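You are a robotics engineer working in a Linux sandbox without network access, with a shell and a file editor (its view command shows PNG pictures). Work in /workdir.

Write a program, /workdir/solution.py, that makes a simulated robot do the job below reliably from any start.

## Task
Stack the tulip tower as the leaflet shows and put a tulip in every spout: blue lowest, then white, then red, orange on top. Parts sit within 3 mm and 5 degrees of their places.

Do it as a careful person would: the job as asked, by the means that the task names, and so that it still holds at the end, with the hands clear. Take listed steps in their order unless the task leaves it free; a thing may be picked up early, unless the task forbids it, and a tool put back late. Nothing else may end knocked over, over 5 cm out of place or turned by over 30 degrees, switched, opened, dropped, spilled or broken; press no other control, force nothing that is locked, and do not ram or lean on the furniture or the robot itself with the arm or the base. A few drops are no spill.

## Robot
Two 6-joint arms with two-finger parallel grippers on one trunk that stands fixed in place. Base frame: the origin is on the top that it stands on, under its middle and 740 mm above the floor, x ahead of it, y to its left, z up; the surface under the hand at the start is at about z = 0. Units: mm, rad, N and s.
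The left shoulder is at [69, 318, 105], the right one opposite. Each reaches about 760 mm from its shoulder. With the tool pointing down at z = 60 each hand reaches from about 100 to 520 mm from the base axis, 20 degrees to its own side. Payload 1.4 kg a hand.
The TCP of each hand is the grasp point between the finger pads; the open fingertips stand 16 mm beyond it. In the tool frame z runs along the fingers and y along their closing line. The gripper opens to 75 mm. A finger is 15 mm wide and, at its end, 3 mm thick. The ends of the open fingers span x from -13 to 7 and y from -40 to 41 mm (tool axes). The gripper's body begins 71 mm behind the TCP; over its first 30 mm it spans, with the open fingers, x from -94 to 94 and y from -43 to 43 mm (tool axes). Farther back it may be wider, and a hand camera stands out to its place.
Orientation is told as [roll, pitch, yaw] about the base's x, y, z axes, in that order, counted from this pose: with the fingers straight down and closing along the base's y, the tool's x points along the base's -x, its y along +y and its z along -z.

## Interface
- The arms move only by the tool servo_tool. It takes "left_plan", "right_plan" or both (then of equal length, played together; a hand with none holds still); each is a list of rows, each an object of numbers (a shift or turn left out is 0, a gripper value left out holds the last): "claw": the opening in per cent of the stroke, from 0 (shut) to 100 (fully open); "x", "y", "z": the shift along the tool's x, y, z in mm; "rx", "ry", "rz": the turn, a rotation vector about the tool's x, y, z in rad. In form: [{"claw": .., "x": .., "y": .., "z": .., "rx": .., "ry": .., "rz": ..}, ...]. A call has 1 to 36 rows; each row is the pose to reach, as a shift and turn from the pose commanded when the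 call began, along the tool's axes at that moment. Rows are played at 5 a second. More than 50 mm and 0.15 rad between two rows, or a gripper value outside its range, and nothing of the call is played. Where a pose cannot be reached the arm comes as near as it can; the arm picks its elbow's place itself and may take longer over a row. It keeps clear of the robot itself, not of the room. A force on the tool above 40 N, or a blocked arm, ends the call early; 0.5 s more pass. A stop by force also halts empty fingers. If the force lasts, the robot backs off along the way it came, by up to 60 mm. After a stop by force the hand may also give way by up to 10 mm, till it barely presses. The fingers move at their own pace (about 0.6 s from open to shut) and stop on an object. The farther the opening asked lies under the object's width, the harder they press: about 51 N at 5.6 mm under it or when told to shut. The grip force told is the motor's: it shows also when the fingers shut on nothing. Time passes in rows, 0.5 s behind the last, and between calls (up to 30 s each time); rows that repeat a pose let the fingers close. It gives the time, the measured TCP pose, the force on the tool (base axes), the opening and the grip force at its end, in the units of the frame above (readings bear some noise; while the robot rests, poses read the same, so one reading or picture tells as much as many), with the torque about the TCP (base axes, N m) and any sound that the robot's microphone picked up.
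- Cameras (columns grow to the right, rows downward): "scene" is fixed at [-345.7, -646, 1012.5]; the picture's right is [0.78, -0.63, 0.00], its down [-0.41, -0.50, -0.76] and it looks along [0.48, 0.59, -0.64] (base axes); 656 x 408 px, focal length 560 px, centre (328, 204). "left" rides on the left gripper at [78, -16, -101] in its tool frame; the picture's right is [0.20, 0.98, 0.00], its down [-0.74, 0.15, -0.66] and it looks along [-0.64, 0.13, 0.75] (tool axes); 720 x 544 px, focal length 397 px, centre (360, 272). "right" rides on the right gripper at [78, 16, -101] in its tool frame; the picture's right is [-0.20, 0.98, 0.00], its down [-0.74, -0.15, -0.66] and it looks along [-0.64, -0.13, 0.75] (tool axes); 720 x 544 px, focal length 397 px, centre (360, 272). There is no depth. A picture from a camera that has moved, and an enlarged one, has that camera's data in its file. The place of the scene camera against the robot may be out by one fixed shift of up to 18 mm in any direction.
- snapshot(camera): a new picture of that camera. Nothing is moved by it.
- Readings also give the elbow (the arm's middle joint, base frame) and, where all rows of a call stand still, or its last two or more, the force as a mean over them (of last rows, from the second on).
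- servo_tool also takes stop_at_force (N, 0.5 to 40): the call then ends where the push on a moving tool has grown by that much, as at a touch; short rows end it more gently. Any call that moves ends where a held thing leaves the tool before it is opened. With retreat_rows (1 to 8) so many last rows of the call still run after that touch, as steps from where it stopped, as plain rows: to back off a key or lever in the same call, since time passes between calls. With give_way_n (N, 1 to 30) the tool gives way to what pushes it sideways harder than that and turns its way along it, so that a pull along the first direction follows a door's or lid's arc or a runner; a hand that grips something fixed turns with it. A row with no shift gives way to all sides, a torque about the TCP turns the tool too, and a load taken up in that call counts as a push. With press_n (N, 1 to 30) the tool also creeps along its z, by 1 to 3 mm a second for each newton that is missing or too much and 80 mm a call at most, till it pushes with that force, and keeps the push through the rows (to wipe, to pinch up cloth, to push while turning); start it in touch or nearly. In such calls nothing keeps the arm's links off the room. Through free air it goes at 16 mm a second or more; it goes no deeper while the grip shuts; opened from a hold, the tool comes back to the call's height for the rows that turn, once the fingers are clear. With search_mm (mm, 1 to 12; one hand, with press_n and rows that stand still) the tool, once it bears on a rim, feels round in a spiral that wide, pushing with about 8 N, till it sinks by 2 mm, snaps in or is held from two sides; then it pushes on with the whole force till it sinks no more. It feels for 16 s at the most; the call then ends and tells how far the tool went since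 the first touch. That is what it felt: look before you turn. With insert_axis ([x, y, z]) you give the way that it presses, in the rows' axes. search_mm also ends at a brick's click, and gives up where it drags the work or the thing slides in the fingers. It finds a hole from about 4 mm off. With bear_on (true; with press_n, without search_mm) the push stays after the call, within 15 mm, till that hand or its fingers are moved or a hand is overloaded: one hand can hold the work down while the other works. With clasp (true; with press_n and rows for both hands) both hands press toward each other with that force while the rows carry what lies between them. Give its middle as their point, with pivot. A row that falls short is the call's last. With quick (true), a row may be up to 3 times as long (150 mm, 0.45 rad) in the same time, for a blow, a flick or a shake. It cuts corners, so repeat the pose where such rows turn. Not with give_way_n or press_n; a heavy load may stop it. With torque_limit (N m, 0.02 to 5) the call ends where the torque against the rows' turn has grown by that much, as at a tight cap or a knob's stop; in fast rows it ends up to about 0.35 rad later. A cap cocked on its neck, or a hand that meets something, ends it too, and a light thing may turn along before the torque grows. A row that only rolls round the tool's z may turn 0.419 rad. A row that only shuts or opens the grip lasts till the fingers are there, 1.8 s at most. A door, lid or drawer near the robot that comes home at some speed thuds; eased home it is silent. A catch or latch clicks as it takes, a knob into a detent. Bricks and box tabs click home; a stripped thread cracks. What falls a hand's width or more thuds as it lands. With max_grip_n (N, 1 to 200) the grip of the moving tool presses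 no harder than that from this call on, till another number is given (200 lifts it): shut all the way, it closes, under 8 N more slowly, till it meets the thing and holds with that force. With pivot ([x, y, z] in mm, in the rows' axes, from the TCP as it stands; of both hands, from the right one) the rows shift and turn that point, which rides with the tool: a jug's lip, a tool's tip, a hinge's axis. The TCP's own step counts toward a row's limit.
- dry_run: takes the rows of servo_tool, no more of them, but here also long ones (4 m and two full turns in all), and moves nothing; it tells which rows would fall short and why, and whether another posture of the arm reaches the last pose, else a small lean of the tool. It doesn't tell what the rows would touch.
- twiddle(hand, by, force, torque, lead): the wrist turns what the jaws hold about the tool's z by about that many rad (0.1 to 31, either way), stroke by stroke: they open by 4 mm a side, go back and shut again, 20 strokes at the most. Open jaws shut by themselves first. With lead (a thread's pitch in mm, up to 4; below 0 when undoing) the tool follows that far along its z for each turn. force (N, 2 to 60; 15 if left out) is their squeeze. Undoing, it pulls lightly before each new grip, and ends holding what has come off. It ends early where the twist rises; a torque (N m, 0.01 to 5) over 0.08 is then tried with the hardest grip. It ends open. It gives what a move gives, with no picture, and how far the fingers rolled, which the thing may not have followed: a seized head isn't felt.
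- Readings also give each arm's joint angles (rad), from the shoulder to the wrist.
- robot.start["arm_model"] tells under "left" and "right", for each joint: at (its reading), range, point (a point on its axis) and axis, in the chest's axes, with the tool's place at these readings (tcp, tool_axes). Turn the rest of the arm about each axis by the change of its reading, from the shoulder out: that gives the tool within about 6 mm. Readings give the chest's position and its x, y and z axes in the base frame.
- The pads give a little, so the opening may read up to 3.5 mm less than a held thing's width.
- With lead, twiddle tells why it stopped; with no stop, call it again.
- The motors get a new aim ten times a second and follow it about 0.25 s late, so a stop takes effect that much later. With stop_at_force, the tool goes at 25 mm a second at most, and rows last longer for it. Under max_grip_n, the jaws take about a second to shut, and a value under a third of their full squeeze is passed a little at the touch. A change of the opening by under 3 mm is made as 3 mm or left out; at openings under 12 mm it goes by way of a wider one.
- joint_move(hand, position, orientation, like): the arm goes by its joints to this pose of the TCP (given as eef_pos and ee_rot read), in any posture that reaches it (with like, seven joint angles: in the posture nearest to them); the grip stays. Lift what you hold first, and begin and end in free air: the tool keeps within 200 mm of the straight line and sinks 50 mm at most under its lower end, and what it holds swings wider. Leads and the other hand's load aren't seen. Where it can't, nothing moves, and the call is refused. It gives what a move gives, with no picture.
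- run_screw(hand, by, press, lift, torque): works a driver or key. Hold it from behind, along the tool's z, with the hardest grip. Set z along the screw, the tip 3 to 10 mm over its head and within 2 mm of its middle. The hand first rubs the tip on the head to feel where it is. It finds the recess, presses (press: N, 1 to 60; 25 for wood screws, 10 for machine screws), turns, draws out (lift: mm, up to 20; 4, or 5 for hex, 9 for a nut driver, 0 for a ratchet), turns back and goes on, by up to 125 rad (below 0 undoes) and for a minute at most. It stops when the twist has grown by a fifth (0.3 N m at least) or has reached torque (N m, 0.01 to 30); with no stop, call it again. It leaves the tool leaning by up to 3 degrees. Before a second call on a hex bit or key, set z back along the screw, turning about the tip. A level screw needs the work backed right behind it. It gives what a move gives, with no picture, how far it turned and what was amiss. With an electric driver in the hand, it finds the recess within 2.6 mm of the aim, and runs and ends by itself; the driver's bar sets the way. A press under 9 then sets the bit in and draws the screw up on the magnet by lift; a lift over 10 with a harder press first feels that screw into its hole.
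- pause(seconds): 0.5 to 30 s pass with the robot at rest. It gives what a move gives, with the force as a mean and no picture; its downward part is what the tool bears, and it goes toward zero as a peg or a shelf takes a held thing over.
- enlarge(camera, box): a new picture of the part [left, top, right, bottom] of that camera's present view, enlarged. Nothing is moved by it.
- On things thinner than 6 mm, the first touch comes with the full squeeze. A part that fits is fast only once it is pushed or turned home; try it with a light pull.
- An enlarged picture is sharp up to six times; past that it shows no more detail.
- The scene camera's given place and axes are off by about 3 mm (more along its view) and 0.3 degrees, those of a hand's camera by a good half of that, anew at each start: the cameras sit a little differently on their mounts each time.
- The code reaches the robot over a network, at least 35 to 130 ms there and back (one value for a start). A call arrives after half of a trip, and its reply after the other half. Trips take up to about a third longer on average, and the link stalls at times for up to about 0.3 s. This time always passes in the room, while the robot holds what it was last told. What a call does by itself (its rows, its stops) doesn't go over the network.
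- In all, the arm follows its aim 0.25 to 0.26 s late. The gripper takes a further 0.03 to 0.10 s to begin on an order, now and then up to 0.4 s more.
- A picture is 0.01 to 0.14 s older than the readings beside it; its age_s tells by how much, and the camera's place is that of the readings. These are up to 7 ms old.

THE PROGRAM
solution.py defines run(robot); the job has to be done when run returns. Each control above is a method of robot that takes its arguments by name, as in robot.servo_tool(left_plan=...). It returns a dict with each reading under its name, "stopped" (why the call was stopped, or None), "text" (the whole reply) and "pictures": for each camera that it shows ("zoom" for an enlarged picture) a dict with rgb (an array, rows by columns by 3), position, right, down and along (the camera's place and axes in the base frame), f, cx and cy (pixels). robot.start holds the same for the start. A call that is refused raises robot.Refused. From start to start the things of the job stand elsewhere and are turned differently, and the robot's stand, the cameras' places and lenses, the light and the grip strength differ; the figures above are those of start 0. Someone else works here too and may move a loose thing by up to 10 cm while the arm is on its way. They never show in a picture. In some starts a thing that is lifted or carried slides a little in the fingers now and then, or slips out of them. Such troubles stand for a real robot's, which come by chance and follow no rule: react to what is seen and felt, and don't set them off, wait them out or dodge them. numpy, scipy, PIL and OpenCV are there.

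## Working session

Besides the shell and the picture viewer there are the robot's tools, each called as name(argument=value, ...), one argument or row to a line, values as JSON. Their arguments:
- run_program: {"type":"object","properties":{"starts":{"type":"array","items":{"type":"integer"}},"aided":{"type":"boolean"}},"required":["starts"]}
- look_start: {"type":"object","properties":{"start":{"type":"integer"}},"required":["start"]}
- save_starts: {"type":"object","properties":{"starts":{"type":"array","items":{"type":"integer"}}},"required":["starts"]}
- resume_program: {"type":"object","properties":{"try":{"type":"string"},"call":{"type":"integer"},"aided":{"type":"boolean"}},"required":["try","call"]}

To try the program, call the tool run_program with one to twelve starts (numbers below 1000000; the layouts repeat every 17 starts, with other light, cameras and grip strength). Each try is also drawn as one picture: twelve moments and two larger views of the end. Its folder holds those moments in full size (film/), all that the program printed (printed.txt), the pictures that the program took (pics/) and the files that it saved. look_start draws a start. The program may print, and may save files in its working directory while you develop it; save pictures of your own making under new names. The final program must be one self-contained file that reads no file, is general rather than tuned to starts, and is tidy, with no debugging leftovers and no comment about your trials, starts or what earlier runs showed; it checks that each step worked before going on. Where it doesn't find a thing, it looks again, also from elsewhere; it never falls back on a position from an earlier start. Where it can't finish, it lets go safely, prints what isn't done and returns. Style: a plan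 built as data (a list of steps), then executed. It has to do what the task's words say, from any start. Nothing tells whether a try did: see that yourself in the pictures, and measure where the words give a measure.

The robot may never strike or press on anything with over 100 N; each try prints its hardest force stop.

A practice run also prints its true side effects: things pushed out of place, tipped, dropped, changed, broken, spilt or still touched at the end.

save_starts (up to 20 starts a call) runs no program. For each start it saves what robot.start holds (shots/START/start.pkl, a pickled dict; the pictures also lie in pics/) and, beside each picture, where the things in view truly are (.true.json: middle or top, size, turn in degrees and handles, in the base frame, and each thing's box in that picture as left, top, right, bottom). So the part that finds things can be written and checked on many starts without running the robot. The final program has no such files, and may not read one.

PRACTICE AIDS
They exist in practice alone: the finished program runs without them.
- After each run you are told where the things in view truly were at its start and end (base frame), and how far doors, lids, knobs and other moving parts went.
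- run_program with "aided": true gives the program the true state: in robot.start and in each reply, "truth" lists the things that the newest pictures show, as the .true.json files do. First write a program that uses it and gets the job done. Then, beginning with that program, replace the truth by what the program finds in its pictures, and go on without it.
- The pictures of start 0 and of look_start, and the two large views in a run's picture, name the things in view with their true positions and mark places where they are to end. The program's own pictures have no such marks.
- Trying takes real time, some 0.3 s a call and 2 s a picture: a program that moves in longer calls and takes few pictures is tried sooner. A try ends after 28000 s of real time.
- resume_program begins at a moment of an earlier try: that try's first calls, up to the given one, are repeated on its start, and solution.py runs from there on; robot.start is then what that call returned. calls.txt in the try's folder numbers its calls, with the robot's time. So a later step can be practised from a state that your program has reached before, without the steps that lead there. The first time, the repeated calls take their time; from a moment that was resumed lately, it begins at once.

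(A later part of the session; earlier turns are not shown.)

```bash
sed -n 1560,1930p /workdir/solution.py
```

```text
    def orient(self, arm):
        """Finds where a hand truly is from the known things in its view. Gives that view, or None if none showed."""
        view = self.picture(arm.lens)
        return view if self.fit([view], [self.landmarks()], (), WIDER * (1 if self.surveyed else 2)) else None

    def inspect(self, arm, thing, shun):
        """Looks at a thing from nearby and above, but not from the places to shun, to which this one is added."""
        points = np.r_[BLOSSOM_POINTS, STEM_POINTS] if thing.kind.is_tulip else thing.shape.vertices[::3]
        points = place(thing.pose, points)

        def merit(lens, solids):
            seen = lens.sees(points, solids, 20 if thing.kind.is_tulip else 2 * thing.shape.reach).mean()
            again = max((np.exp(-norm(lens.eye - eye) / 120) for eye in shun), default=0)
            return seen * (1 + unit(lens.eye - thing.centre)[2]) * lens.scale(thing.centre) ** 0.3 - 1.2 * again

        self.station(arm, merit, [points.mean(0)])
        shun.append(arm.lens.eye)
        return self.orient(arm)

    def identify(self, lens, wide, kinds, spots, fallen, barren):
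        """What fits best at the likeliest spots of a wide view: the share of edges that show, its kind, pose and view.

        Spots where nothing fits are added to the barren ones, which are passed over.
        """
        results, model = [(0, None, None, None)], kinds[len(kinds) // 2]
        size = max(kind.shape.reach for kind in kinds) + 45
        for spot in leads(wide, model, spots, self.bodies())[:len(barren) + 3]:
            if results[-1][0] < SURE and all(norm(spot - other) > 40 for other in barren):
                centre = spot + model.shape.middle * EZ
                view = wide if model.shape is LEAFLET.shape else self.picture(lens, centre, size)
                share, kind, pose = recognise(view, kinds, spot, self.bodies(), fallen)
                results.append((share, kind, pose, view))
                if 0.15 < share < SURE:
                    middle = place(pose, kind.shape.middle) * (1, 1, 0)
                    results.append((*recognise(view, kinds, middle, self.bodies(), fallen), view))
                if max(share, results[-1][0]) < SEEN:
                    barren.append(spot)
        return max(results, key=lambda result: result[0])

    def scan(self, lens, wide, spots, fallen):
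        """Seeks the missing things at spots in a wide view. Gives each thing found, with the view that shows it."""
        found = []
        for telltales in dict.fromkeys(kind.telltales for kind in self.missing):
            barren = []
            while kinds := [kind for kind in self.missing if kind.telltales == telltales]:
                share, kind, pose, view = self.identify(lens, wide, kinds, spots, fallen, barren)
                if share < SEEN:
                    break
                group = self.missing.pop(kind)
                group[0].local = pose
                group[0].doubt = table_doubt(group[0], 4, 2)
                self.things += group
                found.append((view, group[0]))
        return found

    def search(self, spots, lenses=None):
        """Seeks the missing things with all or some lenses in turn, each time where least has been seen."""
        samples = self.rng.permutation(spots)[:300] + 35 * EZ
        unseen, found = np.ones(len(samples)), []

        def merit(lens, solids):
            return lens.sees(samples, solids, 60) @ unseen / unseen.sum()

        for lens in lenses or [self.scene] + [arm.lens for arm in self.arms]:
            if not self.missing:
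                break
            if lens is self.scene:
                for arm in self.arms:
                    self.station(arm, lambda _, solids: 3 * merit(self.scene, solids))
                view = self.picture(lens)
            else:
                arm = next(arm for arm in self.arms if arm.lens is lens)
                self.station(arm, merit, self.rng.choice(samples, 4, p=unseen / unseen.sum()))
                view = self.orient(arm) or self.picture(lens)
            unseen[lens.sees(samples, solids_of(self.bodies()), 60)] *= 0.05
            found += self.scan(lens, view, spots, True)
        return found

    def read_tulip(self, tulip, view):
        """The kind that a view shows in a tulip's place: SOME_TULIP if that isn't plain, None if nothing is there."""
        solids, paints = solids_of(self.bodies()), np.array([*TULIPS, BLACK])
        stem, blossom = (points[view.sees(points, solids, depth)] for points, depth in
                         ((place(tulip.pose, STEM_POINTS), 9), (place(tulip.pose, BLOSSOM_POINTS), 20)))
        across = np.arange(-2, 3)[:, None, None] * unit(np.cross(tulip.pose[:3, 2], tulip.centre - view.eye))
        green = view.paint_at(GREEN, view.project(stem + across)).max(0)
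        green = green[(green > 0.5) | (view.paint_at(BLACK, view.project(stem)) < 0.5)]
        votes = view.paint_at(paints[:, None], view.project(blossom))
        votes = votes[:-1, (votes[-1] < 0.5) | (votes[:-1].max(0) > 0.5)]
        shares = votes.sum(1) / max(votes.shape[1], 1)
        plain = votes.shape[1] > 24 and shares.max() > max(0.4, 3 * np.sort(shares)[-2])
        kind = TULIPS[paints[shares.argmax()]] if plain else SOME_TULIP
        if len(green) > 9 and green.mean() < 0.15 and kind in (SOME_TULIP, TULIPS[WHITE]):
            return None
        return kind if len(green) > 9 and green.mean() > 0.6 else SOME_TULIP

    def read_holder(self, holder):
        """Finds out which tulip stands in which of a holder's holes. Views from two places have to agree on each."""
        arm = self.nearest_arm(holder.centre)
        unread, shun = {seated(SOME_TULIP, holder, seat): {} for seat in HOLDER.seats["hole"]}, [arm.lens.eye]
        self.things = [thing for thing in self.things if thing.parent is not holder] + list(unread)
        for look in itertools.takewhile(lambda _: unread, range(8)):
            view = self.inspect(arm, list(unread)[look % len(unread)] if look else holder, shun)
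            views = [view, self.picture(self.scene, holder.centre + 45 * EZ, 130)] if view else []
            fit = views and self.fit(views, [self.landmarks()], [holder])
            for view, tulip in itertools.product(fit.views if fit else [], list(unread)):
                kind = self.read_tulip(tulip, view) if tulip in unread else SOME_TULIP
                if kind is not SOME_TULIP:
                    tulip.paint_as(kind or SOME_TULIP)
                    if norm(view.eye - unread[tulip].setdefault(kind, view.eye)) > 40:
                        del unread[tulip]
                        if kind is None:
                            self.things.remove(tulip)

    def take_stock(self):
        """Finds what is still missing and reads the holders. One that seems short of tulips is sought afresh."""
        def short(holder):
            return sum(thing.kind in TULIPS.values() for thing in self.group(holder)) < len(HOLES) - 1

        for again in (True, True, False):
            self.search(SPOTS, ([arm.lens for arm in self.arms] + [self.scene]) * 3)
            for holder in filter(short, self.all(HOLDER)):
                self.read_holder(holder)
                if again and short(holder):
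                    self.forget(holder)
                    group = full_holder()
                    self.missing[whole(group)] = group
                    self.search(spots_near(holder.centre))

    def level_scene(self, found):
        """Corrects the scene camera's height and tilt by the sizes of things that stand on the table."""
        self.scene.camera.doubt = spread((0.1, 0.1, 10), (0.3, 0.3, 0.01))
        for _, thing in found:
            thing.doubt = table_doubt(thing, 20, 3)
        sightings = [(view, self.group(thing)) for view, thing in found]
        Fit(sightings, self.bodies(), Search((), (4, 3, 2, 2, 1.5, 1.5)))
        self.scene.camera.doubt = None
        for _, thing in found:
            thing.doubt = table_doubt(thing, 2, 1)

    def survey(self):
        """Finds all things, and learns the true places of the scene camera and of the hands."""
        groups = [[standing(LEAFLET)], full_holder(), full_holder()] + [[standing(kind)] for kind in CHINA]
        self.things, self.missing = [], {whole(group): group for group in groups}
        found = self.scan(self.scene, self.picture(self.scene), SPOTS, False)
        for arm in self.arms:
            arm.take_command()
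            start = arm.tool.pose
            out = unit((start[:3, 3] - arm.shoulder) * [1, 1, 0])
            for shift, tilt, step in ((70 * EZ, 0.25, 12), (170 * EZ - 40 * out, 0.75, 25)) * int(start[2, 3] < 170):
                arm.glide(nudged(start, np.r_[shift, np.cross(out, EZ) * tilt], start[:3, 3]), step, least=0.3)
        self.level_scene(found + self.search(SPOTS, [self.scene] * 2))
        for arm in self.arms:
            shun, china = [], sorted(self.all(*CHINA), key=lambda thing: abs(norm(thing.centre - arm.shoulder) - 380))
            views = (self.inspect(arm, thing, shun) for thing in (china * 6)[:6])
            if len(list(itertools.islice(filter(None, views), 3))) < 2:
                raise Trouble(f"the {arm.name} hand's camera shows too little to tell where the hand is")
        self.take_stock()
        self.surveyed = True


# ---------------------------------------------------------------- choosing arms, grips and places

CLEAR, DETOUR = 20.0, 200.0


@dataclass
class Access:
    """How a hand takes a thing or leaves it: the thing's turn about its axis, the grip, and the way back (tool axes).

    Its postures are those at the thing, with the thing lifted clear, and with the empty hand drawn back.
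    """
    arm: Arm
    cost: float
    turn: np.ndarray = None
    grip: np.ndarray = None
    back: np.ndarray = None
    postures: np.ndarray = None


@dataclass
class Place:
    """A seat on a parent, or a pose on the table."""
    parent: Thing
    seat: np.ndarray

    @property
    def pose(self):
        return self.parent.pose @ self.seat if self.parent else self.seat

    @property
    def up(self):
        """The way out of it."""
        return self.pose[:3, 2] if self.parent else EZ

    def entry(self, kind):
        """How deep a kind goes into it."""
        if not self.parent:
            return 0.0
        return HOLE_DEPTH if self.parent.kind is HOLDER else kind.entry

    def mouth(self, kind):
        """The point to watch while a thing goes in."""
        return self.pose[:3, 3] + self.up * (self.entry(kind) + 25)

    @property
    def hover(self):
        """How far the empty hand stands back from it."""
        return 45.0 if self.parent else 80.0


def strain(space, tools, reserve):
    """The postures for tool poses, and how awkward they are; the reserve (0 to 1) is kept from stops and obstacles."""
    arm = space.arm
    angles = arm.solve(tools, 0.04 * reserve)
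    costs, able = np.full(len(angles), np.inf), ~np.isnan(angles[:, 0])
    if able.any():
        rows = angles[able]
        gaps = space.clearance(rows, 16)
        sore = 8 * sum(np.exp(-(travel(rows, posture) / 100) ** 2) for posture in arm.sore) ** 3
        costs[able] = (np.where(gaps > 3 * reserve, ((16 - gaps) / 4.5) ** 2, np.inf) + (rows[:, 4] / 0.9) ** 2
                       + (rows[:, 5] / 1.3) ** 2 + (np.maximum(0.22 - arm.leeway(rows), 0) / 0.055) ** 2 + sore)
    return angles, costs


def accesses(space, kind, where, grips, reserve):
    """For each grip, the best access to a thing at a place."""
    turns = spin(EZ * np.arange(kind.turns)[:, None] * 2 * np.pi / kind.turns)
    tools = where.pose @ turns @ np.array([grip for grip, _ in grips])[:, None]
    tried = ~np.isnan(space.arm.solve(tools, 0.04 * reserve)[:, 0]).reshape(len(grips), -1)
    tried &= np.cumsum(tried, 1) % (tried.sum(1, keepdims=True) // 25 + 1) == 0
    first, found = np.full(tried.shape, np.inf), [Access(space.arm, np.inf)] * len(grips)
    if tried.any():
        first[tried] = strain(space, tools[tried], reserve)[1]
    g, t = np.nonzero(np.isfinite(first) & (first <= np.sort(first)[:, :7].max(1, keepdims=True)))
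    if len(g):
        tools = tools[g, t]
        fingers = tools[:, :3, 2]
        up = np.broadcast_to(where.up, fingers.shape)
        rise, backs = up * (where.entry(kind) + CLEAR), [unit(up - fingers), -fingers, up]
        shifts = [rise * share for share in (0, 0.5, 1)]
        shifts += [back * where.hover * share for back in backs for share in (0.35, 0.7, 1)]
        angles, costs = strain(space, frame(np.array(shifts)) @ tools, reserve)
        angles, costs = angles.reshape(len(shifts), -1, 6), costs.reshape(-1, 3, len(g)).max(1)
        for b, k in np.ndindex(len(backs), len(g)):
            grip, cost = grips[g[k]]
            cost += max(costs[0, k], costs[1 + b, k]) + 0.4 * b
            if cost < found[g[k]].cost:
                found[g[k]] = Access(space.arm, cost, turns[t[k]], grip, where.hover * backs[b][k] @ tools[k, :3, :3],
                                     angles[[0, 2, 5 + 3 * b], k])
    return found


def cheapest(takes, gives):
    """The cost and the pair of accesses of the best move, from lists that agree in their arms and grips."""
    return min(((take.cost + give.cost, take, give) for take, give in zip(takes, gives)), key=lambda row: row[0])


class Planner:
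    """Finds which arm takes which thing where, straight or by way of a place between.

    It may plan for a later time, when some things will be at foreseen poses.
    """

    def __init__(self, bench, foreseen=()):
        self.bench, self.foreseen = bench, dict(foreseen)

    def options(self, thing, where=None, holder=None):
        """The accesses to a thing at its place or another: with all arms and grips, or as an arm now holds it."""
        kind, where = thing.kind, where or Place(thing.parent, thing.local)
        obstacles = self.bench.scenery([thing, *self.foreseen])
        obstacles += [(other.shape, pose) for other, pose in self.foreseen.items()]
        arms, grips = ([holder], [(inv(thing.local), 0)]) if holder else (self.bench.arms, kind.grips)
        return [access for arm in arms
                for access in accesses(Space(arm, obstacles, kind.opening), kind, where, grips, 0 if holder else 1)]

    def free_places(self, parent, seat):
        taken = [thing.seat for thing in self.bench.things if thing.parent is parent]
        return [Place(parent, pose) for pose in parent.kind.seats[seat] if not any(pose is other for other in taken)]

    def stopovers(self, thing):
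        """Sets of places where a thing can wait, the better set first: empty holes for a tulip, and the bare table."""
        bench, shape = self.bench, thing.shape
        if thing.kind.is_tulip:
            yield [hole for holder in bench.all(HOLDER) for hole in self.free_places(holder, "hole")]
        for room in (40, 15):
            spots = bench.rng.uniform((140, -450, 0), (520, 620, 0), (300, 3))
            room += shape.reach
            spots = spots[Solids(bench.scenery([thing])).distance(spots + 20 * EZ, np.full(len(spots), room)) >= room]
            yield [Place(None, frame(spot, rot(EZ * bench.rng.uniform(0, 2 * np.pi))) @ thing.kind.rests[0])
                   for spot in spots[:50]]

    def choose(self, things, places, holder=None):
        """The thing to take next, how to take and to leave it, and where. The hardest straight move comes first."""
        takes = [[Access(holder, 0)] if holder else self.options(thing) for thing in things]
        gives = [self.options(things[0], goal, holder) for goal in places]
        costs = np.array([[min(cheapest(take, give)[0], DETOUR) for give in gives] for take in takes])
        straight = [(t, p) for t, p in zip(*linear_sum_assignment(costs)) if costs[t, p] < DETOUR]
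        if not straight:
            return self.detour(things, places, self, holder)
        t, p = max(straight, key=lambda pair: cheapest(takes[pair[0]], gives[pair[1]])[2].cost)
        return things[t], *cheapest(takes[t], gives[p])[1:], places[p]

    def shelve(self, holder):
        """The same for setting down what an arm holds at any stopover."""
        for stops in self.stopovers(holder.load):
            moves = [(holder.load, Access(holder, 0), *self.options(holder.load, stop, holder), stop) for stop in stops]
            if any(move[2].cost < np.inf for move in moves):
                return min(moves, key=lambda move: move[2].cost)
        raise Trouble(f"there is no place to set down the {holder.load.kind.name}")

    def detour(self, things, places, later, holder=None):
        """The same for a move to a stopover, from which a later planner can go on to one of the places."""
        takes = [[Access(holder, 0)] if holder else self.options(thing) for thing in things]
        onward = [later.options(things[0], goal) for goal in places]
        for stops in self.stopovers(things[0]):
            detours = [(np.inf,)]
            for stop in stops:
                there = later.options(things[0], stop)
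                rest = min(cheapest(there, give)[0] for give in onward)
                if rest < np.inf:
                    there = self.options(things[0], stop, holder)
                    for thing, take in zip(things, takes):
                        cost, first, second = cheapest(take, there)
                        detours.append((cost + rest, thing, first, second, stop))
            best = min(detours, key=lambda detour: detour[0])
            if best[0] < np.inf:
                return best[1:]
        raise Trouble(f"no arm can bring the {things[0].kind.name} to its place")


# ---------------------------------------------------------------- taking and setting down

ABOVE, SQUARE = 6.0, 1.7 * DEG
# Each push: how far past its place a thing is sent, and how far short of it it may then seem.
CHINA_PUSHES, TULIP_PUSHES, TABLE_PUSHES = [(2.5, 1.8), (5, 1.8)], [(1.5, 1.8), (4, 5.5)], [(2, 3), (5, 12)]


def misfit(thing, where):
    """How far a thing's foot is from a place across the way out and along it, and the angle between their axes."""
    gap = thing.pose[:3, 3] - where.pose[:3, 3]
    return norm(np.cross(gap, where.up)), gap @ where.up, angle_between(thing.pose[:3, 2], where.pose[:3, 2])


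def skew(part):
    """How far a part of the tower is turned out of square with the lowest one."""
    pose = inv(part.chain()[-1].pose) @ part.pose
    return (np.arctan2(pose[1, 0], pose[0, 0]) + np.pi / 4) % (np.pi / 2) - np.pi / 4


def tool_for(thing, where, turn, height):
    """The tool's pose that holds a thing at a height over a place."""
    return shifted(where.pose, where.up * height) @ turn @ inv(thing.local)


@contextlib.contextmanager
def backing_off(arm, refuge, opening=None):
    """After trouble in a tight place the tool goes straight to the pose that refuge gives."""
    try:
        yield
    except Trouble:
        with contextlib.suppress(Trouble):
            arm.jaws(opening or arm.gap)
            arm.glide(refuge(), 5, free=False, least=0.1)
        raise


class Worker:
    """Takes things and sets them down, and checks each part of that by eye or by feel."""

    def __init__(self, bench):
```

```bash
sed -n 1930,2282p /workdir/solution.py
```

```text
    def __init__(self, bench):
        self.bench, self.planner = bench, Planner(bench)
        self.source = self.target = None

    def look(self, arm, needed, watched=None, radius=95):
        """Measures things and all about them with a hand's camera, and with the other two if they watch a point.

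        Gives the fit if the needed things show.
        """
        bench = self.bench
        views = [bench.picture(arm.lens)]
        if watched is not None:
            views += [bench.picture(lens, watched, radius) for lens in (bench.other(arm).lens, bench.scene)]
        rest = [thing for thing in bench.landmarks() if thing is not arm.load]
        held = arm.load and (arm.load in needed or not needed)
        return bench.fit(views, [rest, [arm.load]] if held else [rest], needed)

    def watch(self, thing, give, where, avoid=(), insist=True):
        """Puts the idle arm out of the way of some postures, where it adds most to the view of a place."""
        bench, arm, kind = self.bench, give.arm, thing.kind
        links = arm.frames(give.postures[1])[0]
        company = arm_shapes(arm.side, links, kind.width) + [(thing.shape, links[6] @ inv(give.grip))]
        points = place(along(where.pose[:3, 3], where.up), [
            out * (0.7 * kind.width + 3) + EZ * (where.entry(kind) + z) for out in ring(8) for z in (-8, 8, 24, 40)])

        def merit(lens, solids):
            known = 0.05 * np.eye(3)
            for each in (lens, bench.scene, arm.lens.at(links[6] @ arm.camera.local)):
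                sight = unit(points.mean(0) - each.eye)
                known += each.sees(points, solids).mean() * (np.eye(3) - np.outer(sight, sight))
            return -np.log(np.trace(np.linalg.inv(known))) / 2

        bench.station(bench.other(arm), merit, [points.mean(0)], [*avoid, *give.postures], company, insist)

    def take(self, thing, access):
        bench, arm, kind = self.bench, access.arm, thing.kind
        where = Place(thing.parent, thing.local if thing.seat is None else thing.seat)
        arm.jaws(kind.opening)
        bench.move(arm, access.postures[2:])
        self.sight(arm, thing, where)
        start = arm.tool.pose
        with backing_off(arm, lambda: start, kind.opening):
            for share in (0,) if where.parent else (0.55, 0):
                arm.glide(thing.pose @ access.turn @ access.grip @ frame(share * access.back), 7)
                self.sight(arm, thing, where)
            goal = thing.pose @ access.turn @ access.grip
            arm.settle(goal, goal[:3, 3], 2.5)
            arm.jaws(0)
            if not -6.5 < arm.gap - kind.width < 4:
                raise Trouble(f"the grip on the {kind.name} is amiss")
        thing.local = thing.local @ access.turn
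        bench.attach(thing, arm)
        self.source, lifted = where, shifted(arm.tool.pose, where.up * (where.entry(kind) + CLEAR))
        with backing_off(arm, lambda: lifted):
            arm.glide(lifted, 5, free=False, least=0.8)

    def sight(self, arm, thing, where):
        """Measures a thing that is to be taken; if it doesn't show, it or what it stands on is missing."""
        bench, root, kind = self.bench, thing.chain()[-1], thing.kind
        fit = self.look(arm, [root])
        seen = bench.read_tulip(thing, fit.views[0]) if fit and kind.is_tulip and thing is not root else SOME_TULIP
        if not fit or not seen or (seen is not kind and fit.denies([thing])):
            gone = thing if fit else root
            bench.lose(gone, [where] * (gone is not root))
            raise Trouble(f"the {gone.kind.name} is not where it was")
        if seen not in (kind, SOME_TULIP) and root.kind is HOLDER:
            bench.read_holder(root)
            raise Trouble(f"what was taken for a {kind.name} looks like a {seen.name}")

    def give(self, arm, where):
        bench, thing = self.bench, arm.load
        kind, entry = thing.kind, where.entry(thing.kind)
        self.target = where
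        for _ in range(3):
            access, = self.planner.options(thing, where, arm)
            if access.cost == np.inf:
                raise Trouble(f"the {kind.name} can't be set down as it is held")
            bench.move(arm, access.postures[1:2])
            with contextlib.suppress(Trouble):
                self.watch(thing, access, where, insist=False)
            self.measure(arm, where)
            if norm(offset(inv(access.grip), thing.local, np.zeros(3)) * (1, 1, 1, 60, 60, 60)) < 5:
                break

        def raised():
            return shifted(arm.tool.pose, where.up * (entry + CLEAR - misfit(thing, where)[1]))

        with backing_off(arm, raised):
            self.insert(arm, where, access.turn)
        if where.parent and where.up[2] < 0.9:
            with contextlib.suppress(Trouble):
                self.square_up(arm, where)
        arm.jaws(kind.opening)
        bench.put(thing, where)
        away = arm.tool.pose @ frame(access.back)
        with contextlib.suppress(Trouble), backing_off(arm, lambda: away):
            arm.glide(away, 7, least=0.5)
        self.confirm(thing, where, arm)

    def measure(self, arm, where):
        """How the held thing lies to a place. Over a seat, both have to show."""
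        thing = arm.load
        if not self.look(arm, [thing, where.parent] if where.parent else [], where.mouth(thing.kind)) and where.parent:
            if not self.look(arm, [where.parent], where.mouth(thing.kind)):
                self.bench.lose(where.parent.chain()[-1])
                raise Trouble(f"the {where.parent.kind.name} is not where it was")
            thing.doubt = thing.doubt + 6 * thing.play
            raise Trouble(f"the {thing.kind.name} doesn't show in the hand")
        return misfit(thing, where)

    def line_up(self, arm, where, turn):
        """Brings the held thing just over a place, and in line with it if that is a seat."""
        thing = arm.load
        height = where.entry(thing.kind) + ABOVE
        arm.glide(tool_for(thing, where, turn, height), 5)
        for _ in range(4 if where.parent else 0):
            across, _, lean = self.measure(arm, where)
            if across > 1.0 or lean > 1.5 * DEG:
                arm.settle(tool_for(thing, where, turn, height), thing.pose[:3, 3], 0.8, where.up)
            if across < 2.0 and lean < 2.5 * DEG:
                break

    def insert(self, arm, where, turn):
        """Pushes the held thing home; if it meets the rim, it is lined up anew.

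        A hand that presses down creeps outward, so china is drawn a little inward meanwhile.
        """
        thing = arm.load
        entry, pushes = where.entry(thing.kind), TULIP_PUSHES if thing.kind.is_tulip else CHINA_PUSHES
        inward = unit((arm.shoulder - where.pose[:3, 3]) * (1, 1, 0)) * (not thing.kind.is_tulip)
        for _ in range(4):
            self.line_up(arm, where, turn)
            if entry > 12:
                arm.glide(tool_for(thing, where, turn, entry - 12), 3, free=False)
                if misfit(thing, where)[1] > entry - 5:
                    continue
            for push, short in pushes if where.parent else TABLE_PUSHES:
                arm.glide(shifted(tool_for(thing, where, turn, -push), inward), 3, free=False, least=0.5)
                across, height, _ = self.measure(arm, where)
                if height < short and (not where.parent or (height > -3.5 and across < 3.5)):
                    return
                if where.parent and not -3.5 < height < entry - 2.5:
                    break
        raise Trouble(f"the {thing.kind.name} doesn't go home")

    def square_up(self, arm, where):
        """A tulip that goes into a leaning spout may turn the tier in its seat. While still held, it turns it back."""
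        tier, bore = where.parent, SPOUT_DEPTH / 2 * EZ
        for _ in range(3):
            if abs(skew(tier)) < SQUARE:
                break
            across, middle = unit(np.cross(EZ, where.up)), place(where.pose, bore)
            slack = (middle - place(arm.load.pose, bore)) @ across - 0.5 * np.sign(skew(tier))
            shift = np.clip(slack - skew(tier) * norm((middle - tier.centre)[:2]), -3, 3) * across
            arm.settle(shifted(arm.tool.pose, shift), middle, 0.6, where.up)
            self.look(arm, [arm.load, tier], where.mouth(arm.load.kind))

    def confirm(self, thing, where, arm=None):
        """Checks that a thing is at a place, and that it sits well if that is a seat.

        It looks from where the arm is, if one is given, and then from elsewhere.
        """
        bench, shun = self.bench, []
        for viewer in (arm, None):
            bench.put(thing, where)
            if not viewer:
                viewer = bench.nearest_arm(thing.centre)
                bench.inspect(viewer, thing, shun)
            seen = self.look(viewer, [thing], where.mouth(thing.kind))
            shun.append(viewer.lens.eye)
            limits = (3.5, 3, 6.5 * DEG) if thing.kind.is_tulip else (2.5, 2, 3 * DEG)
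            if seen and (not where.parent or np.all(np.abs(misfit(thing, where)) < limits)):
                thing.seat = where.seat if where.parent else None
                return
        if not seen:
            bench.lose(thing)
        raise Trouble(f"the {thing.kind.name} {'sits askew' if seen else 'is not where it was left'}")

    def notice_slips(self):
        """Tells by the jaws whether a load is gone, or has slid down to a narrower part of it."""
        for arm in self.bench.arms:
            thing = arm.load
            if thing and arm.gap < 2:
                near = [where for where in (self.source, self.target) if where and where.parent
                        and norm(where.mouth(thing.kind) - thing.pose[:3, 3]) < 70]
                print(f"The {thing.kind.name} has slipped from the hand.")
                self.bench.lose(thing, near)
            elif thing and arm.gap < arm.hold - 4:
                thing.local = inv(arm.tool.pose) @ shifted(thing.pose, -25 * EZ)
                self.bench.attach(thing, arm)
                thing.doubt = turned(spread((5, 5, 12), 5), inv(arm.tool.pose))
                self.look(arm, [thing], thing.centre)

    def find_missing(self):
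        """Seeks what is missing: in the seats where it might be, on the table near its last place, and everywhere."""
        bench = self.bench
        while bench.clues:
            thing, point, places = bench.clues.pop()
            for where in places:
                if thing not in bench.things:
                    with contextlib.suppress(Trouble):
                        self.confirm(thing, where)
                    bench.clues = [clue for clue in bench.clues if clue[0] is not thing]
            for spots in (spots_near(point), SPOTS, SPOTS):
                if thing not in bench.things:
                    bench.search(spots)


# ---------------------------------------------------------------- the plan

@dataclass
class Step:
    """Fill all seats of one sort on a base with things of a kind."""
    kind: Kind
    base: Kind
    seat: str

    def __str__(self):
        return f"{self.kind.name} in every {self.seat} of the {self.base.name}"


STACKING = [Step(LARGE, PLINTH, "top"),
            Step(MEDIUM, LARGE, "top"),
            Step(SMALL, MEDIUM, "top"),
            Step(SPIRE, SMALL, "top")]
PLAN = STACKING + [Step(TULIPS[BLUE], LARGE, "spout"),
                   Step(TULIPS[WHITE], MEDIUM, "spout"),
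                   Step(TULIPS[RED], SMALL, "spout"),
                   Step(TULIPS[ORANGE], SPIRE, "spout")]
PATIENCE, ROUNDS, CRAMPED = 10, 3, 9.0


class Job(Worker):
    """Carries out the steps of the plan, and takes up again what goes wrong."""

    def placed(self, step):
        return [thing for thing in self.bench.all(step.kind)
                if thing.seat is not None and thing.parent.kind is step.base]

    def done(self, step):
        return len(self.placed(step)) == len(step.base.seats[step.seat])

    def making_room(self):
        """The move that takes a part out of the way early if the growing tower would bar it, or None."""
        plinth, seat, foreseen = self.bench.all(PLINTH)[0], np.eye(4), {}
        for step in STACKING:
            seat = seat @ step.base.seats[step.seat][0]
            for thing in self.bench.all(step.kind):
                if not self.done(step):
                    later = Planner(self.bench, foreseen)
                    now, then = (min(access.cost for access in planner.options(thing))
                                 for planner in (self.planner, later))
                    if then > max(CRAMPED, now + 3):
                        with contextlib.suppress(Trouble):
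                            return self.planner.detour([thing], [Place(plinth, seat)], later)
                    foreseen[thing] = plinth.pose @ seat

    def next_move(self, step):
        bench = self.bench
        if not bench.all(step.base) or not bench.all(PLINTH):
            bench.search(SPOTS)
            raise Trouble("the tower is missing")
        base = bench.all(step.base)[0]
        places = self.planner.free_places(base, step.seat)
        for arm in bench.arms:
            if arm.load and arm.load.kind is step.kind:
                return self.planner.choose([arm.load], places, arm)
            if arm.load:
                return self.planner.shelve(arm)
        things = [thing for thing in bench.all(step.kind)
                  if thing not in self.placed(step) and len(bench.group(thing)) == 1]
        if not things:
            for holder in bench.all(HOLDER) * step.kind.is_tulip:
                bench.read_holder(holder)
            bench.search(SPOTS)
            raise Trouble(f"a {step.kind.name} is missing")
        askew = [thing for thing in things if thing.parent is base]
        return self.making_room() or self.planner.choose(askew or things, places)

    def carry(self, thing, take, give, where):
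        arm = give.arm
        try:
            if not arm.load:
                self.watch(thing, give, where, take.postures)
                self.take(thing, take)
            self.give(arm, where)
            for each in self.bench.arms:
                each.sore.clear()
        except Trouble:
            self.notice_slips()
            arm.sore.append((give if arm.load or take.postures is None else take).postures[0])
            raise

    def persist(self, action, finished):
        """Repeats an action till it has finished its work, or has had too much trouble. Tells whether it has."""
        troubles = 0
        while not finished() and troubles < PATIENCE:
            try:
                self.notice_slips()
                action()
            except Trouble as trouble:
                print(f"Trying again, as {trouble}.")
                troubles += 1
        return finished()

    def survey(self):
        return self.persist(self.bench.survey, lambda: self.bench.surveyed)

    def fulfil(self, step):
        def advance():
            self.find_missing()
            self.carry(*self.next_move(step))

        return self.persist(advance, lambda: self.done(step))

    def audit(self):
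        """Looks at the whole tower, and more closely at each of its parts that doesn't show plainly."""
        bench = self.bench
        for plinth in bench.all(PLINTH):
            parts, fit = [thing for thing in bench.group(plinth) if thing.seat is not None], None
            points = np.array([thing.centre for thing in [plinth] + parts])
            with contextlib.suppress(Trouble):
                for arm in bench.arms:
                    bench.station(arm, lambda lens, solids: lens.sees(points, solids, 40).mean()
                                  + bench.scene.sees(points, solids, 40).mean(), [points.mean(0)])
                fit = self.look(bench.arms[0], [plinth], points.mean(0), 200)
            for thing in parts:
                if thing in bench.things and not (fit and fit.shows([thing])):
                    with contextlib.suppress(Trouble):
                        self.confirm(thing, Place(thing.parent, thing.seat))

    def let_go(self):
        """Sets down what the hands still hold, and takes them clear of the tower."""
        bench = self.bench
        for arm in bench.arms:
            self.persist(lambda: arm.load and self.carry(*self.planner.shelve(arm)), lambda: not arm.load)
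        for arm, plinth in itertools.product(bench.arms, bench.all(PLINTH)):
            with contextlib.suppress(Trouble):
                bench.station(arm, lambda lens, _: min(norm((lens.eye - plinth.centre)[:2]), 400) / 400)


def run(robot):
    job = Job(Bench(robot))
    if job.survey():
        for _ in range(ROUNDS):
            if not all(job.fulfil(step) for step in PLAN):
                break
            job.audit()
            if all(job.done(step) for step in PLAN):
                break
    job.let_go()
    undone = [step for step in PLAN if not job.done(step)]
    print("\n".join(f"Not done: {step}." for step in undone) or "The tower is stacked, with a tulip in every spout.")
```

```bash
cp /workdir/solution.py /tmp/final_candidate_1.py; md5sum /workdir/solution.py
```

```text
9b63d659d8154b891224f5f062d2098f  /workdir/solution.py
```

run_program(
  starts=[248,249,250,251,252,253,254,255,256,257,258,259],
  aided=false,
)

```text
start 248: the simulator could not run this start; take another

start 249: the program ran to its end; ended at 1132 s after 670 calls; force stops 0; side effects: none; picture: runs/031_start249/film.png
truly, at the start (base frame, mm): large tower tier middle [183.0, -41.0, 29.0], turned -93.0 degrees; medium tower tier middle [339.0, 197.0, 29.0], turned 2.0 degrees; small tower tier middle [163.0, 119.0, 29.0], turned -69.0 degrees; tower spire middle [457.0, -58.0, 35.0], turned 78.0 degrees; blue wooden tulip middle [323.0, 407.0, 66.0], turned -85.0 degrees; blue wooden tulip middle [457.0, -225.0, 66.0], turned -121.0 degrees; blue wooden tulip middle [419.0, 369.0, 66.0], turned -85.0 degrees; blue wooden tulip middle [389.0, -238.0, 66.0], turned -122.0 degrees; white wooden tulip middle [373.0, 365.0, 66.0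], turned -85.0 degrees; white wooden tulip middle [378.0, -178.0, 66.0], turned -121.0 degrees; white wooden tulip middle [461.0, 419.0, 66.0], turned -85.0 degrees; white wooden tulip middle [473.0, -288.0, 66.0], turned -121.0 degrees; red wooden tulip middle [415.0, 415.0, 66.0], turned -85.0 degrees; red wooden tulip middle [350.0, -215.0, 66.0], turned -121.0 degrees; red wooden tulip middle [465.0, 373.0, 66.0], turned -85.0 degrees; red wooden tulip middle [418.0, -202.0, 66.0], turned -121.0 degrees
truly, at the end (base frame, mm): large tower tier middle [340.0, 51.0, 80.0], turned 0.0 degrees; medium tower tier middle [340.0, 51.0, 130.0], turned 0.0 degrees; small tower tier middle [340.0, 51.0, 180.0], turned -91.0 degrees; tower spire middle [340.0, 51.0, 236.0], turned 180.0 degrees; blue wooden tulip middle [397.0, 107.0, 117.0], turned -97.0 degrees; blue wooden tulip middle [283.0, -7.0, 117.0], turned -27.0 degrees; blue wooden tulip middle [283.0, 108.0, 117.0], turned -125.0 degrees; blue wooden tulip middle [397.0, -7.0, 117.0], turned -93.0 degrees; white wooden tulip middle [287.0, 104.0, 167.0], turned -84.0 degrees; white wooden tulip middle [287.0, -2.0, 167.0], turned -130.0 degrees; white wooden tulip middle [393.0, 104.0, 167.0], turned -88.0 degrees; white wooden tulip middle [393.0, -2.0, 167.0], turned -118.0 degrees; red wooden tulip middle [292.0, 101.0, 217.0], turned -141.0 degrees; red wooden tulip middle [389.0, 1.0, 217.0], turned -93.0 degrees; red wooden tulip middle [390.0, 100.0, 217.0], turned -174.0 degrees; red wooden tulip middle [291.0, 3.0, 217.0], turned -75.0 degrees
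The tower is stacked, with a tulip in every spout.

start 250: the program ran to its end; ended at 1120 s after 671 calls; force stops 0; side effects: none; picture: runs/031_start250/film.png
truly, at the start (base frame, mm): large tower tier middle [191.0, 144.0, 29.0], turned 2.0 degrees; medium tower tier middle [487.0, 447.0, 29.0], turned -9.0 degrees; small tower tier middle [500.0, 298.0, 29.0], turned 61.0 degrees; tower spire middle [265.0, 40.0, 35.0], turned 154.0 degrees; blue wooden tulip middle [167.0, 450.0, 66.0], turned -74.0 degrees; blue wooden tulip middle [308.0, -125.0, 66.0], turned -99.0 degrees; blue wooden tulip middle [268.0, 431.0, 66.0], turned -74.0 degrees; blue wooden tulip middle [255.0, -163.0, 66.0], turned -99.0 degrees; white wooden tulip middle [224.0, 418.0, 66.0], turned -74.0 degrees; white wooden tulip middle [217.0, -110.0, 66.0], turned -99.0 degrees; white wooden tulip middle [299.0, 488.0, 66.0], turned -74.0 degrees; white wooden tulip middle [346.0, -177.0, 66.0], turned -99.0 degrees; red wooden tulip middle [255.0, 475.0, 66.0], turned -74.0 degrees; red wooden tulip middle [205.0, -155.0, 66.0], turned -99.0 degrees; red wooden tulip middle [312.0, 444.0, 66.0], turned -74.0 degrees; red wooden tulip middle [263.0, -117.0, 66.0], turned -99.0 degrees
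truly, at the end (base frame, mm): large tower tier middle [340.0, 200.0, 80.0], turned 91.0 degrees; medium tower tier middle [340.0, 200.0, 130.0], turned 1.0 degrees; small tower tier middle [340.0, 199.0, 180.0], turned 90.0 degrees; tower spire middle [340.0, 198.0, 236.0], turned 180.0 degrees; blue wooden tulip middle [283.0, 256.0, 117.0], turned -92.0 degrees; blue wooden tulip middle [285.0, 141.0, 117.0], turned -26.0 degrees; blue wooden tulip middle [396.0, 258.0, 117.0], turned -86.0 degrees; blue wooden tulip middle [399.0, 144.0, 117.0], turned -82.0 degrees; white wooden tulip middle [286.0, 252.0, 167.0], turned -92.0 degrees; white wooden tulip middle [394.0, 148.0, 167.0], turned -116.0 degrees; white wooden tulip middle [392.0, 253.0, 167.0], turned -95.0 degrees; white wooden tulip middle [288.0, 146.0, 167.0], turned -30.0 degrees; red wooden tulip middle [292.0, 249.0, 217.0], turned -93.0 degrees; red wooden tulip middle [291.0, 150.0, 217.0], turned -74.0 degrees; red wooden tulip middle [389.0, 248.0, 217.0], turned -104.0 degrees; red wooden tulip middle [389.0, 150.0, 217.0], turned -84.0 degrees
The tower is stacked, with a tulip in every spout.

start 251: the simulator could not run this start; take another

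start 252: the simulator could not run this start; take another

start 253: the program ran to its end; ended at 1279 s after 715 calls; force stops 0; side effects: none; picture: runs/031_start253/film.png
truly, at the start (base frame, mm): large tower tier middle [224.0, -104.0, 29.0], turned -26.0 degrees; medium tower tier middle [441.0, 396.0, 29.0], turned -141.0 degrees; small tower tier middle [203.0, 270.0, 29.0], turned 44.0 degrees; tower spire middle [219.0, 70.0, 35.0], turned 165.0 degrees; blue wooden tulip middle [171.0, 538.0, 66.0], turned -127.0 degrees; blue wooden tulip middle [423.0, 78.0, 66.0], turned -58.0 degrees; blue wooden tulip middle [217.0, 446.0, 66.0], turned -127.0 degrees; blue wooden tulip middle [409.0, 15.0, 66.0], turned -58.0 degrees; white wooden tulip middle [180.0, 474.0, 66.0], turned -127.0 degrees; white wooden tulip middle [345.0, 29.0, 66.0], turned -58.0 degrees; white wooden tulip middle [281.0, 455.0, 66.0], turned -127.0 degrees; white wooden tulip middle [486.0, 64.0, 66.0], turned -58.0 degrees; red wooden tulip middle [245.0, 483.0, 66.0], turned -127.0 degrees; red wooden tulip middle [366.0, -13.0, 66.0], turned -58.0 degrees; red wooden tulip middle [254.0, 418.0, 66.0], turned -127.0 degrees; red wooden tulip middle [384.0, 53.0, 66.0], turned -58.0 degrees
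truly, at the end (base frame, mm): large tower tier middle [340.0, 250.0, 80.0], turned 0.0 degrees; medium tower tier middle [340.0, 251.0, 130.0], turned -91.0 degrees; small tower tier middle [339.0, 251.0, 180.0], turned 89.0 degrees; tower spire middle [339.0, 250.0, 236.0], turned 179.0 degrees; blue wooden tulip middle [282.0, 307.0, 117.0], turned 149.0 degrees; blue wooden tulip middle [397.0, 194.0, 117.0], turned -35.0 degrees; blue wooden tulip middle [397.0, 307.0, 117.0], turned 178.0 degrees; blue wooden tulip middle [283.0, 193.0, 117.0], turned -27.0 degrees; white wooden tulip middle [394.0, 303.0, 167.0], turned 177.0 degrees; white wooden tulip middle [392.0, 197.0, 167.0], turned -7.0 degrees; white wooden tulip middle [288.0, 305.0, 167.0], turned -154.0 degrees; white wooden tulip middle [286.0, 199.0, 167.0], turned -35.0 degrees; red wooden tulip middle [291.0, 301.0, 217.0], turned -96.0 degrees; red wooden tulip middle [387.0, 201.0, 217.0], turned -51.0 degrees; red wooden tulip middle [389.0, 299.0, 217.0], turned -130.0 degrees; red wooden tulip middle [290.0, 202.0, 217.0], turned -28.0 degrees
Trying again, as the small tier is not where it was.
The tower is stacked, with a tulip in every spout.

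start 254: the simulator could not run this start; take another

start 255: the program ran to its end; ended at 1215 s after 677 calls; force stops 0; side effects: none; picture: runs/031_start255/film.png
truly, at the start (base frame, mm): large tower tier middle [140.0, 34.0, 29.0], turned -172.0 degrees; medium tower tier middle [432.0, 218.0, 29.0], turned -9.0 degrees; small tower tier middle [513.0, 347.0, 29.0], turned -11.0 degrees; tower spire middle [331.0, 260.0, 35.0], turned 34.0 degrees; blue wooden tulip middle [198.0, 406.0, 66.0], turned -60.0 degrees; blue wooden tulip middle [273.0, -85.0, 66.0], turned -77.0 degrees; blue wooden tulip middle [301.0, 412.0, 66.0], turned -60.0 degrees; blue wooden tulip middle [238.0, -140.0, 66.0], turned -77.0 degrees; white wooden tulip middle [261.0, 389.0, 66.0], turned -60.0 degrees; white wooden tulip middle [183.0, -105.0, 66.0], turned -77.0 degrees; white wooden tulip middle [318.0, 475.0, 66.0], turned -60.0 degrees; white wooden tulip middle [328.0, -119.0, 66.0], turned -77.0 degrees; red wooden tulip middle [278.0, 452.0, 66.0], turned -60.0 degrees; red wooden tulip middle [189.0, -151.0, 66.0], turned -77.0 degrees; red wooden tulip middle [341.0, 435.0, 66.0], turned -60.0 degrees; red wooden tulip middle [228.0, -95.0, 66.0], turned -77.0 degrees
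truly, at the end (base frame, mm): large tower tier middle [289.0, 150.0, 80.0], turned -90.0 degrees; medium tower tier middle [289.0, 150.0, 130.0], turned 0.0 degrees; small tower tier middle [288.0, 151.0, 180.0], turned 0.0 degrees; tower spire middle [288.0, 152.0, 236.0], turned 0.0 degrees; blue wooden tulip middle [232.0, 93.0, 117.0], turned 177.0 degrees; blue wooden tulip middle [347.0, 93.0, 117.0], turned -84.0 degrees; blue wooden tulip middle [233.0, 207.0, 117.0], turned -101.0 degrees; blue wooden tulip middle [346.0, 206.0, 117.0], turned -19.0 degrees; white wooden tulip middle [236.0, 203.0, 167.0], turned -84.0 degrees; white wooden tulip middle [341.0, 97.0, 167.0], turned -125.0 degrees; white wooden tulip middle [342.0, 203.0, 167.0], turned -75.0 degrees; white wooden tulip middle [236.0, 97.0, 167.0], turned 5.0 degrees; red wooden tulip middle [240.0, 201.0, 217.0], turned -125.0 degrees; red wooden tulip middle [239.0, 102.0, 217.0], turned -56.0 degrees; red wooden tulip middle [338.0, 200.0, 217.0], turned -97.0 degrees; red wooden tulip middle [337.0, 102.0, 217.0], turned -62.0 degrees
Trying again, as the small tier is not where it was.
The tower is stacked, with a tulip in every spout.

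start 256: the program ran to its end; ended at 1216 s after 713 calls; force stops 0; side effects: none; picture: runs/031_start256/film.png
truly, at the start (base frame, mm): large tower tier middle [121.0, -124.0, 29.0], turned -125.0 degrees; medium tower tier middle [445.0, 128.0, 29.0], turned -6.0 degrees; small tower tier middle [199.0, 64.0, 29.0], turned -160.0 degrees; tower spire middle [474.0, -99.0, 35.0], turned 150.0 degrees; blue wooden tulip middle [325.0, 295.0, 66.0], turned -61.0 degrees; blue wooden tulip middle [264.0, -393.0, 66.0], turned -118.0 degrees; blue wooden tulip middle [428.0, 300.0, 66.0], turned -61.0 degrees; blue wooden tulip middle [202.0, -413.0, 66.0], turned -118.0 degrees; white wooden tulip middle [387.0, 278.0, 66.0], turned -61.0 degrees; white wooden tulip middle [182.0, -351.0, 66.0], turned -118.0 degrees; white wooden tulip middle [445.0, 363.0, 66.0], turned -61.0 degrees; white wooden tulip middle [283.0, -455.0, 66.0], turned -118.0 degrees; red wooden tulip middle [405.0, 340.0, 66.0], turned -61.0 degrees; red wooden tulip middle [157.0, -389.0, 66.0], turned -118.0 degrees; red wooden tulip middle [468.0, 323.0, 66.0], turned -61.0 degrees; red wooden tulip middle [223.0, -372.0, 66.0], turned -118.0 degrees
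truly, at the end (base frame, mm): large tower tier middle [340.0, -50.0, 80.0], turned -180.0 degrees; medium tower tier middle [341.0, -51.0, 130.0], turned -89.0 degrees; small tower tier middle [342.0, -51.0, 180.0], turned -179.0 degrees; tower spire middle [342.0, -51.0, 236.0], turned 91.0 degrees; blue wooden tulip middle [397.0, 7.0, 117.0], turned -87.0 degrees; blue wooden tulip middle [397.0, -108.0, 117.0], turned -93.0 degrees; blue wooden tulip middle [283.0, 6.0, 117.0], turned -145.0 degrees; blue wooden tulip middle [284.0, -108.0, 117.0], turned -55.0 degrees; white wooden tulip middle [286.0, 1.0, 167.0], turned -82.0 degrees; white wooden tulip middle [395.0, -102.0, 167.0], turned -38.0 degrees; white wooden tulip middle [393.0, 3.0, 167.0], turned -139.0 degrees; white wooden tulip middle [289.0, -105.0, 167.0], turned -17.0 degrees; red wooden tulip middle [291.0, -3.0, 217.0], turned -121.0 degrees; red wooden tulip middle [294.0, -101.0, 217.0], turned -27.0 degrees; red wooden tulip middle [389.0, 0.0, 217.0], turned -86.0 degrees; red wooden tulip middle [391.0, -99.0, 217.0], turned -5.0 degrees
Trying again, as the medium tier is not where it was.
The tower is stacked, with a tulip in every spout.

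start 257: the program ran to its end; ended at 1817 s after 1015 calls; force stops 0; side effects: none; picture: runs/031_start257/film.png
truly, at the start (base frame, mm): large tower tier middle [151.0, 444.0, 29.0], turned -150.0 degrees; medium tower tier middle [435.0, 570.0, 29.0], turned 47.0 degrees; small tower tier middle [438.0, 201.0, 29.0], turned -93.0 degrees; blue wooden tulip middle [183.0, 621.0, 66.0], turned -93.0 degrees; blue wooden tulip middle [263.0, 13.0, 66.0], turned -84.0 degrees; blue wooden tulip middle [273.0, 571.0, 66.0], turned -93.0 degrees; blue wooden tulip middle [222.0, -37.0, 66.0], turned -84.0 degrees; white wooden tulip middle [227.0, 573.0, 66.0], turned -93.0 degrees; white wooden tulip middle [171.0, 3.0, 66.0], turned -84.0 degrees; white wooden tulip middle [321.0, 615.0, 66.0], turned -93.0 degrees; white wooden tulip middle [313.0, -28.0, 66.0], turned -84.0 degrees; red wooden tulip middle [275.0, 617.0, 66.0], turned -93.0 degrees; red wooden tulip middle [171.0, -43.0, 66.0], turned -84.0 degrees; red wooden tulip middle [319.0, 569.0, 66.0], turned -93.0 degrees; red wooden tulip middle [217.0, 8.0, 66.0], turned -84.0 degrees; orange wooden tulip middle [303.0, 18.0, 66.0], turned -84.0 degrees
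truly, at the end (base frame, mm): large tower tier middle [290.0, 300.0, 80.0], turned 91.0 degrees; medium tower tier middle [289.0, 300.0, 130.0], turned 1.0 degrees; small tower tier middle [289.0, 301.0, 180.0], turned -89.0 degrees; tower spire middle [289.0, 302.0, 236.0], turned 1.0 degrees; blue wooden tulip middle [346.0, 358.0, 117.0], turned -96.0 degrees; blue wooden tulip middle [348.0, 244.0, 117.0], turned -116.0 degrees; blue wooden tulip middle [232.0, 357.0, 117.0], turned -6.0 degrees; blue wooden tulip middle [233.0, 243.0, 117.0], turned -96.0 degrees; white wooden tulip middle [341.0, 354.0, 167.0], turned -129.0 degrees; white wooden tulip middle [342.0, 247.0, 167.0], turned -124.0 degrees; white wooden tulip middle [235.0, 353.0, 167.0], turned 3.0 degrees; white wooden tulip middle [237.0, 246.0, 167.0], turned -26.0 degrees; red wooden tulip middle [240.0, 349.0, 217.0], turned -19.0 degrees; red wooden tulip middle [339.0, 253.0, 217.0], turned -83.0 degrees; red wooden tulip middle [338.0, 350.0, 217.0], turned -96.0 degrees; red wooden tulip middle [241.0, 252.0, 217.0], turned -62.0 degrees
The medium tier has slipped from the hand.
Trying again, as the left arm stopped: stopped in row 7 (left hand): the held thing left the tool; the commanded pose is now the measured one.
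Trying again, as what was taken for a orange tulip looks like a red tulip.
Trying again, as what was taken for a orange tulip looks like a red tulip.
Trying again, as what was taken for a orange tulip looks like a red tulip.
Trying again, as what was taken for a orange tulip looks like a red tulip.
Trying again, as what was taken for a orange tulip looks like a red tulip.
Trying again, as a orange tulip is missing.
Trying again, as what was taken for a orange tulip looks like a red tulip.
Trying again, as what was taken for a orange tulip looks like a red tulip.
Trying again, as what was taken for a orange tulip looks like a red tulip.
Trying again, as what was taken for a orange tulip looks like a red tulip.
Not done: orange tulip in every spout of the spire.

start 258: the program ran to its end; ended at 1210 s after 696 calls; force stops 0; side effects: none; picture: runs/031_start258/film.png
truly, at the start (base frame, mm): large tower tier middle [140.0, -95.0, 29.0], turned -122.0 degrees; medium tower tier middle [328.0, 232.0, 29.0], turned 179.0 degrees; small tower tier middle [136.0, 143.0, 29.0], turned 65.0 degrees; tower spire middle [502.0, 113.0, 35.0], turned -123.0 degrees; blue wooden tulip middle [280.0, 400.0, 66.0], turned -78.0 degrees; blue wooden tulip middle [368.0, -307.0, 66.0], turned -119.0 degrees; blue wooden tulip middle [379.0, 374.0, 66.0], turned -78.0 degrees; blue wooden tulip middle [305.0, -325.0, 66.0], turned -119.0 degrees; white wooden tulip middle [334.0, 365.0, 66.0], turned -78.0 degrees; white wooden tulip middle [287.0, -263.0, 66.0], turned -119.0 degrees; white wooden tulip middle [415.0, 429.0, 66.0], turned -78.0 degrees; white wooden tulip middle [386.0, -370.0, 66.0], turned -119.0 degrees; red wooden tulip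 middle [370.0, 420.0, 66.0], turned -78.0 degrees; red wooden tulip middle [261.0, -300.0, 66.0], turned -119.0 degrees; red wooden tulip middle [424.0, 384.0, 66.0], turned -78.0 degrees; red wooden tulip middle [328.0, -285.0, 66.0], turned -119.0 degrees
truly, at the end (base frame, mm): large tower tier middle [341.0, 49.0, 80.0], turned -90.0 degrees; medium tower tier middle [342.0, 50.0, 130.0], turned 180.0 degrees; small tower tier middle [342.0, 50.0, 180.0], turned 90.0 degrees; tower spire middle [343.0, 51.0, 236.0], turned -90.0 degrees; blue wooden tulip middle [284.0, 107.0, 117.0], turned -125.0 degrees; blue wooden tulip middle [283.0, -7.0, 117.0], turned -31.0 degrees; blue wooden tulip middle [398.0, 107.0, 117.0], turned -88.0 degrees; blue wooden tulip middle [397.0, -8.0, 117.0], turned -93.0 degrees; white wooden tulip middle [289.0, 103.0, 167.0], turned -93.0 degrees; white wooden tulip middle [395.0, -3.0, 167.0], turned -84.0 degrees; white wooden tulip middle [395.0, 102.0, 167.0], turned -70.0 degrees; white wooden tulip middle [288.0, -3.0, 167.0], turned 2.0 degrees; red wooden tulip middle [294.0, 100.0, 217.0], turned -125.0 degrees; red wooden tulip middle [293.0, 1.0, 217.0], turned -58.0 degrees; red wooden tulip middle [392.0, 99.0, 217.0], turned 179.0 degrees; red wooden tulip middle [391.0, 1.0, 217.0], turned -80.0 degrees
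The tower is stacked, with a tulip in every spout.

start 259: the simulator could not run this start; take another
```

```bash
cd /workdir/runs/031_start257; ls | head; ls pics | wc -l; ls pics | tail -30; tail -40 calls.txt | cut -c1-150; cat /workdir/dev/rp.py | head -60
```

```text
calls.txt
film
film.png
pics
printed.txt
solution.py
868
963_zoom.json
963_zoom.png
967_right.json
967_right.png
968_zoom.json
968_zoom.png
972_right.json
972_right.png
973_zoom.json
973_zoom.png
976_right.json
976_right.png
977_zoom.json
977_zoom.png
980_right.json
980_right.png
981_zoom.json
981_zoom.png
988_left.json
988_left.png
990_left.json
990_left.png
993_right.json
993_right.png
994_zoom.json
994_zoom.png
998_right.json
998_right.png
999_zoom.json
999_zoom.png
976 1720.4 s dry_run
977 1725.3 s servo_tool
978 1725.4 s snapshot
979 1728.4 s enlarge
980 1733.2 s servo_tool
981 1734.6 s dry_run
982 1739.6 s servo_tool
983 1739.7 s dry_run
984 1745.3 s servo_tool
985 1745.4 s snapshot
986 1748.4 s servo_tool
987 1748.5 s snapshot
988 1749.0 s dry_run
989 1753.0 s servo_tool
990 1753.1 s snapshot
991 1753.7 s enlarge
992 1754.7 s dry_run
993 1760.1 s servo_tool
994 1760.2 s snapshot
995 1763.0 s enlarge
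996 1764.7 s dry_run
997 1769.7 s servo_tool
998 1769.8 s snapshot
999 1770.5 s enlarge
1000 1771.7 s dry_run
1001 1776.5 s servo_tool
1002 1778.7 s servo_tool
1003 1778.7 s snapshot
1004 1781.6 s enlarge
1005 1786.2 s dry_run
1006 1792.0 s servo_tool
1007 1792.0 s snapshot
1008 1794.9 s enlarge
1009 1796.6 s dry_run
1010 1801.6 s servo_tool
1011 1801.7 s snapshot
1012 1804.5 s enlarge
1013 1809.2 s servo_tool
1014 1809.6 s dry_run
1015 1816.8 s servo_tool
"""replay helper: from rp import *; R=Replay(dir)"""
import pickle,cv2,numpy as np,os,sys
class End(BaseException): pass
class Replay:
    class Refused(Exception): pass
    def __init__(s,d,stop=None,strict=True):
        s.f=open(d+'/calls.pkl','rb');s.start=pickle.load(s.f);s.n=0;s.stop=stop;s.strict=strict
    def __getattr__(s,name):
        def call(**kw):
            if s.stop and s.n>=s.stop: raise End()
            try: nm,k,r=pickle.load(s.f)
            except EOFError: raise End()
            if nm!=name: print('DIVERGED at',s.n+1,nm,name);raise End()
            if k is None: raise s.Refused(r)
            s.n+=1;s.last=r
            r['pictures']={c:dict(p,rgb=cv2.imdecode(p['rgb'],1)) for c,p in r['pictures'].items()}
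            return r
        return call
def calls(d):
    f=open(d+'/calls.pkl','rb');pickle.load(f)
    while 1:
        try: yield pickle.load(f)
        except EOFError: return
def load(d,path=None):
    """namespace of the program as it was run"""
    ns={'__name__':'__main__'};src=path or d+'/solution.py'
    exec(compile(open(src).read(),src,'exec'),ns);ns['Recorder']=lambda r:r
    return ns
```

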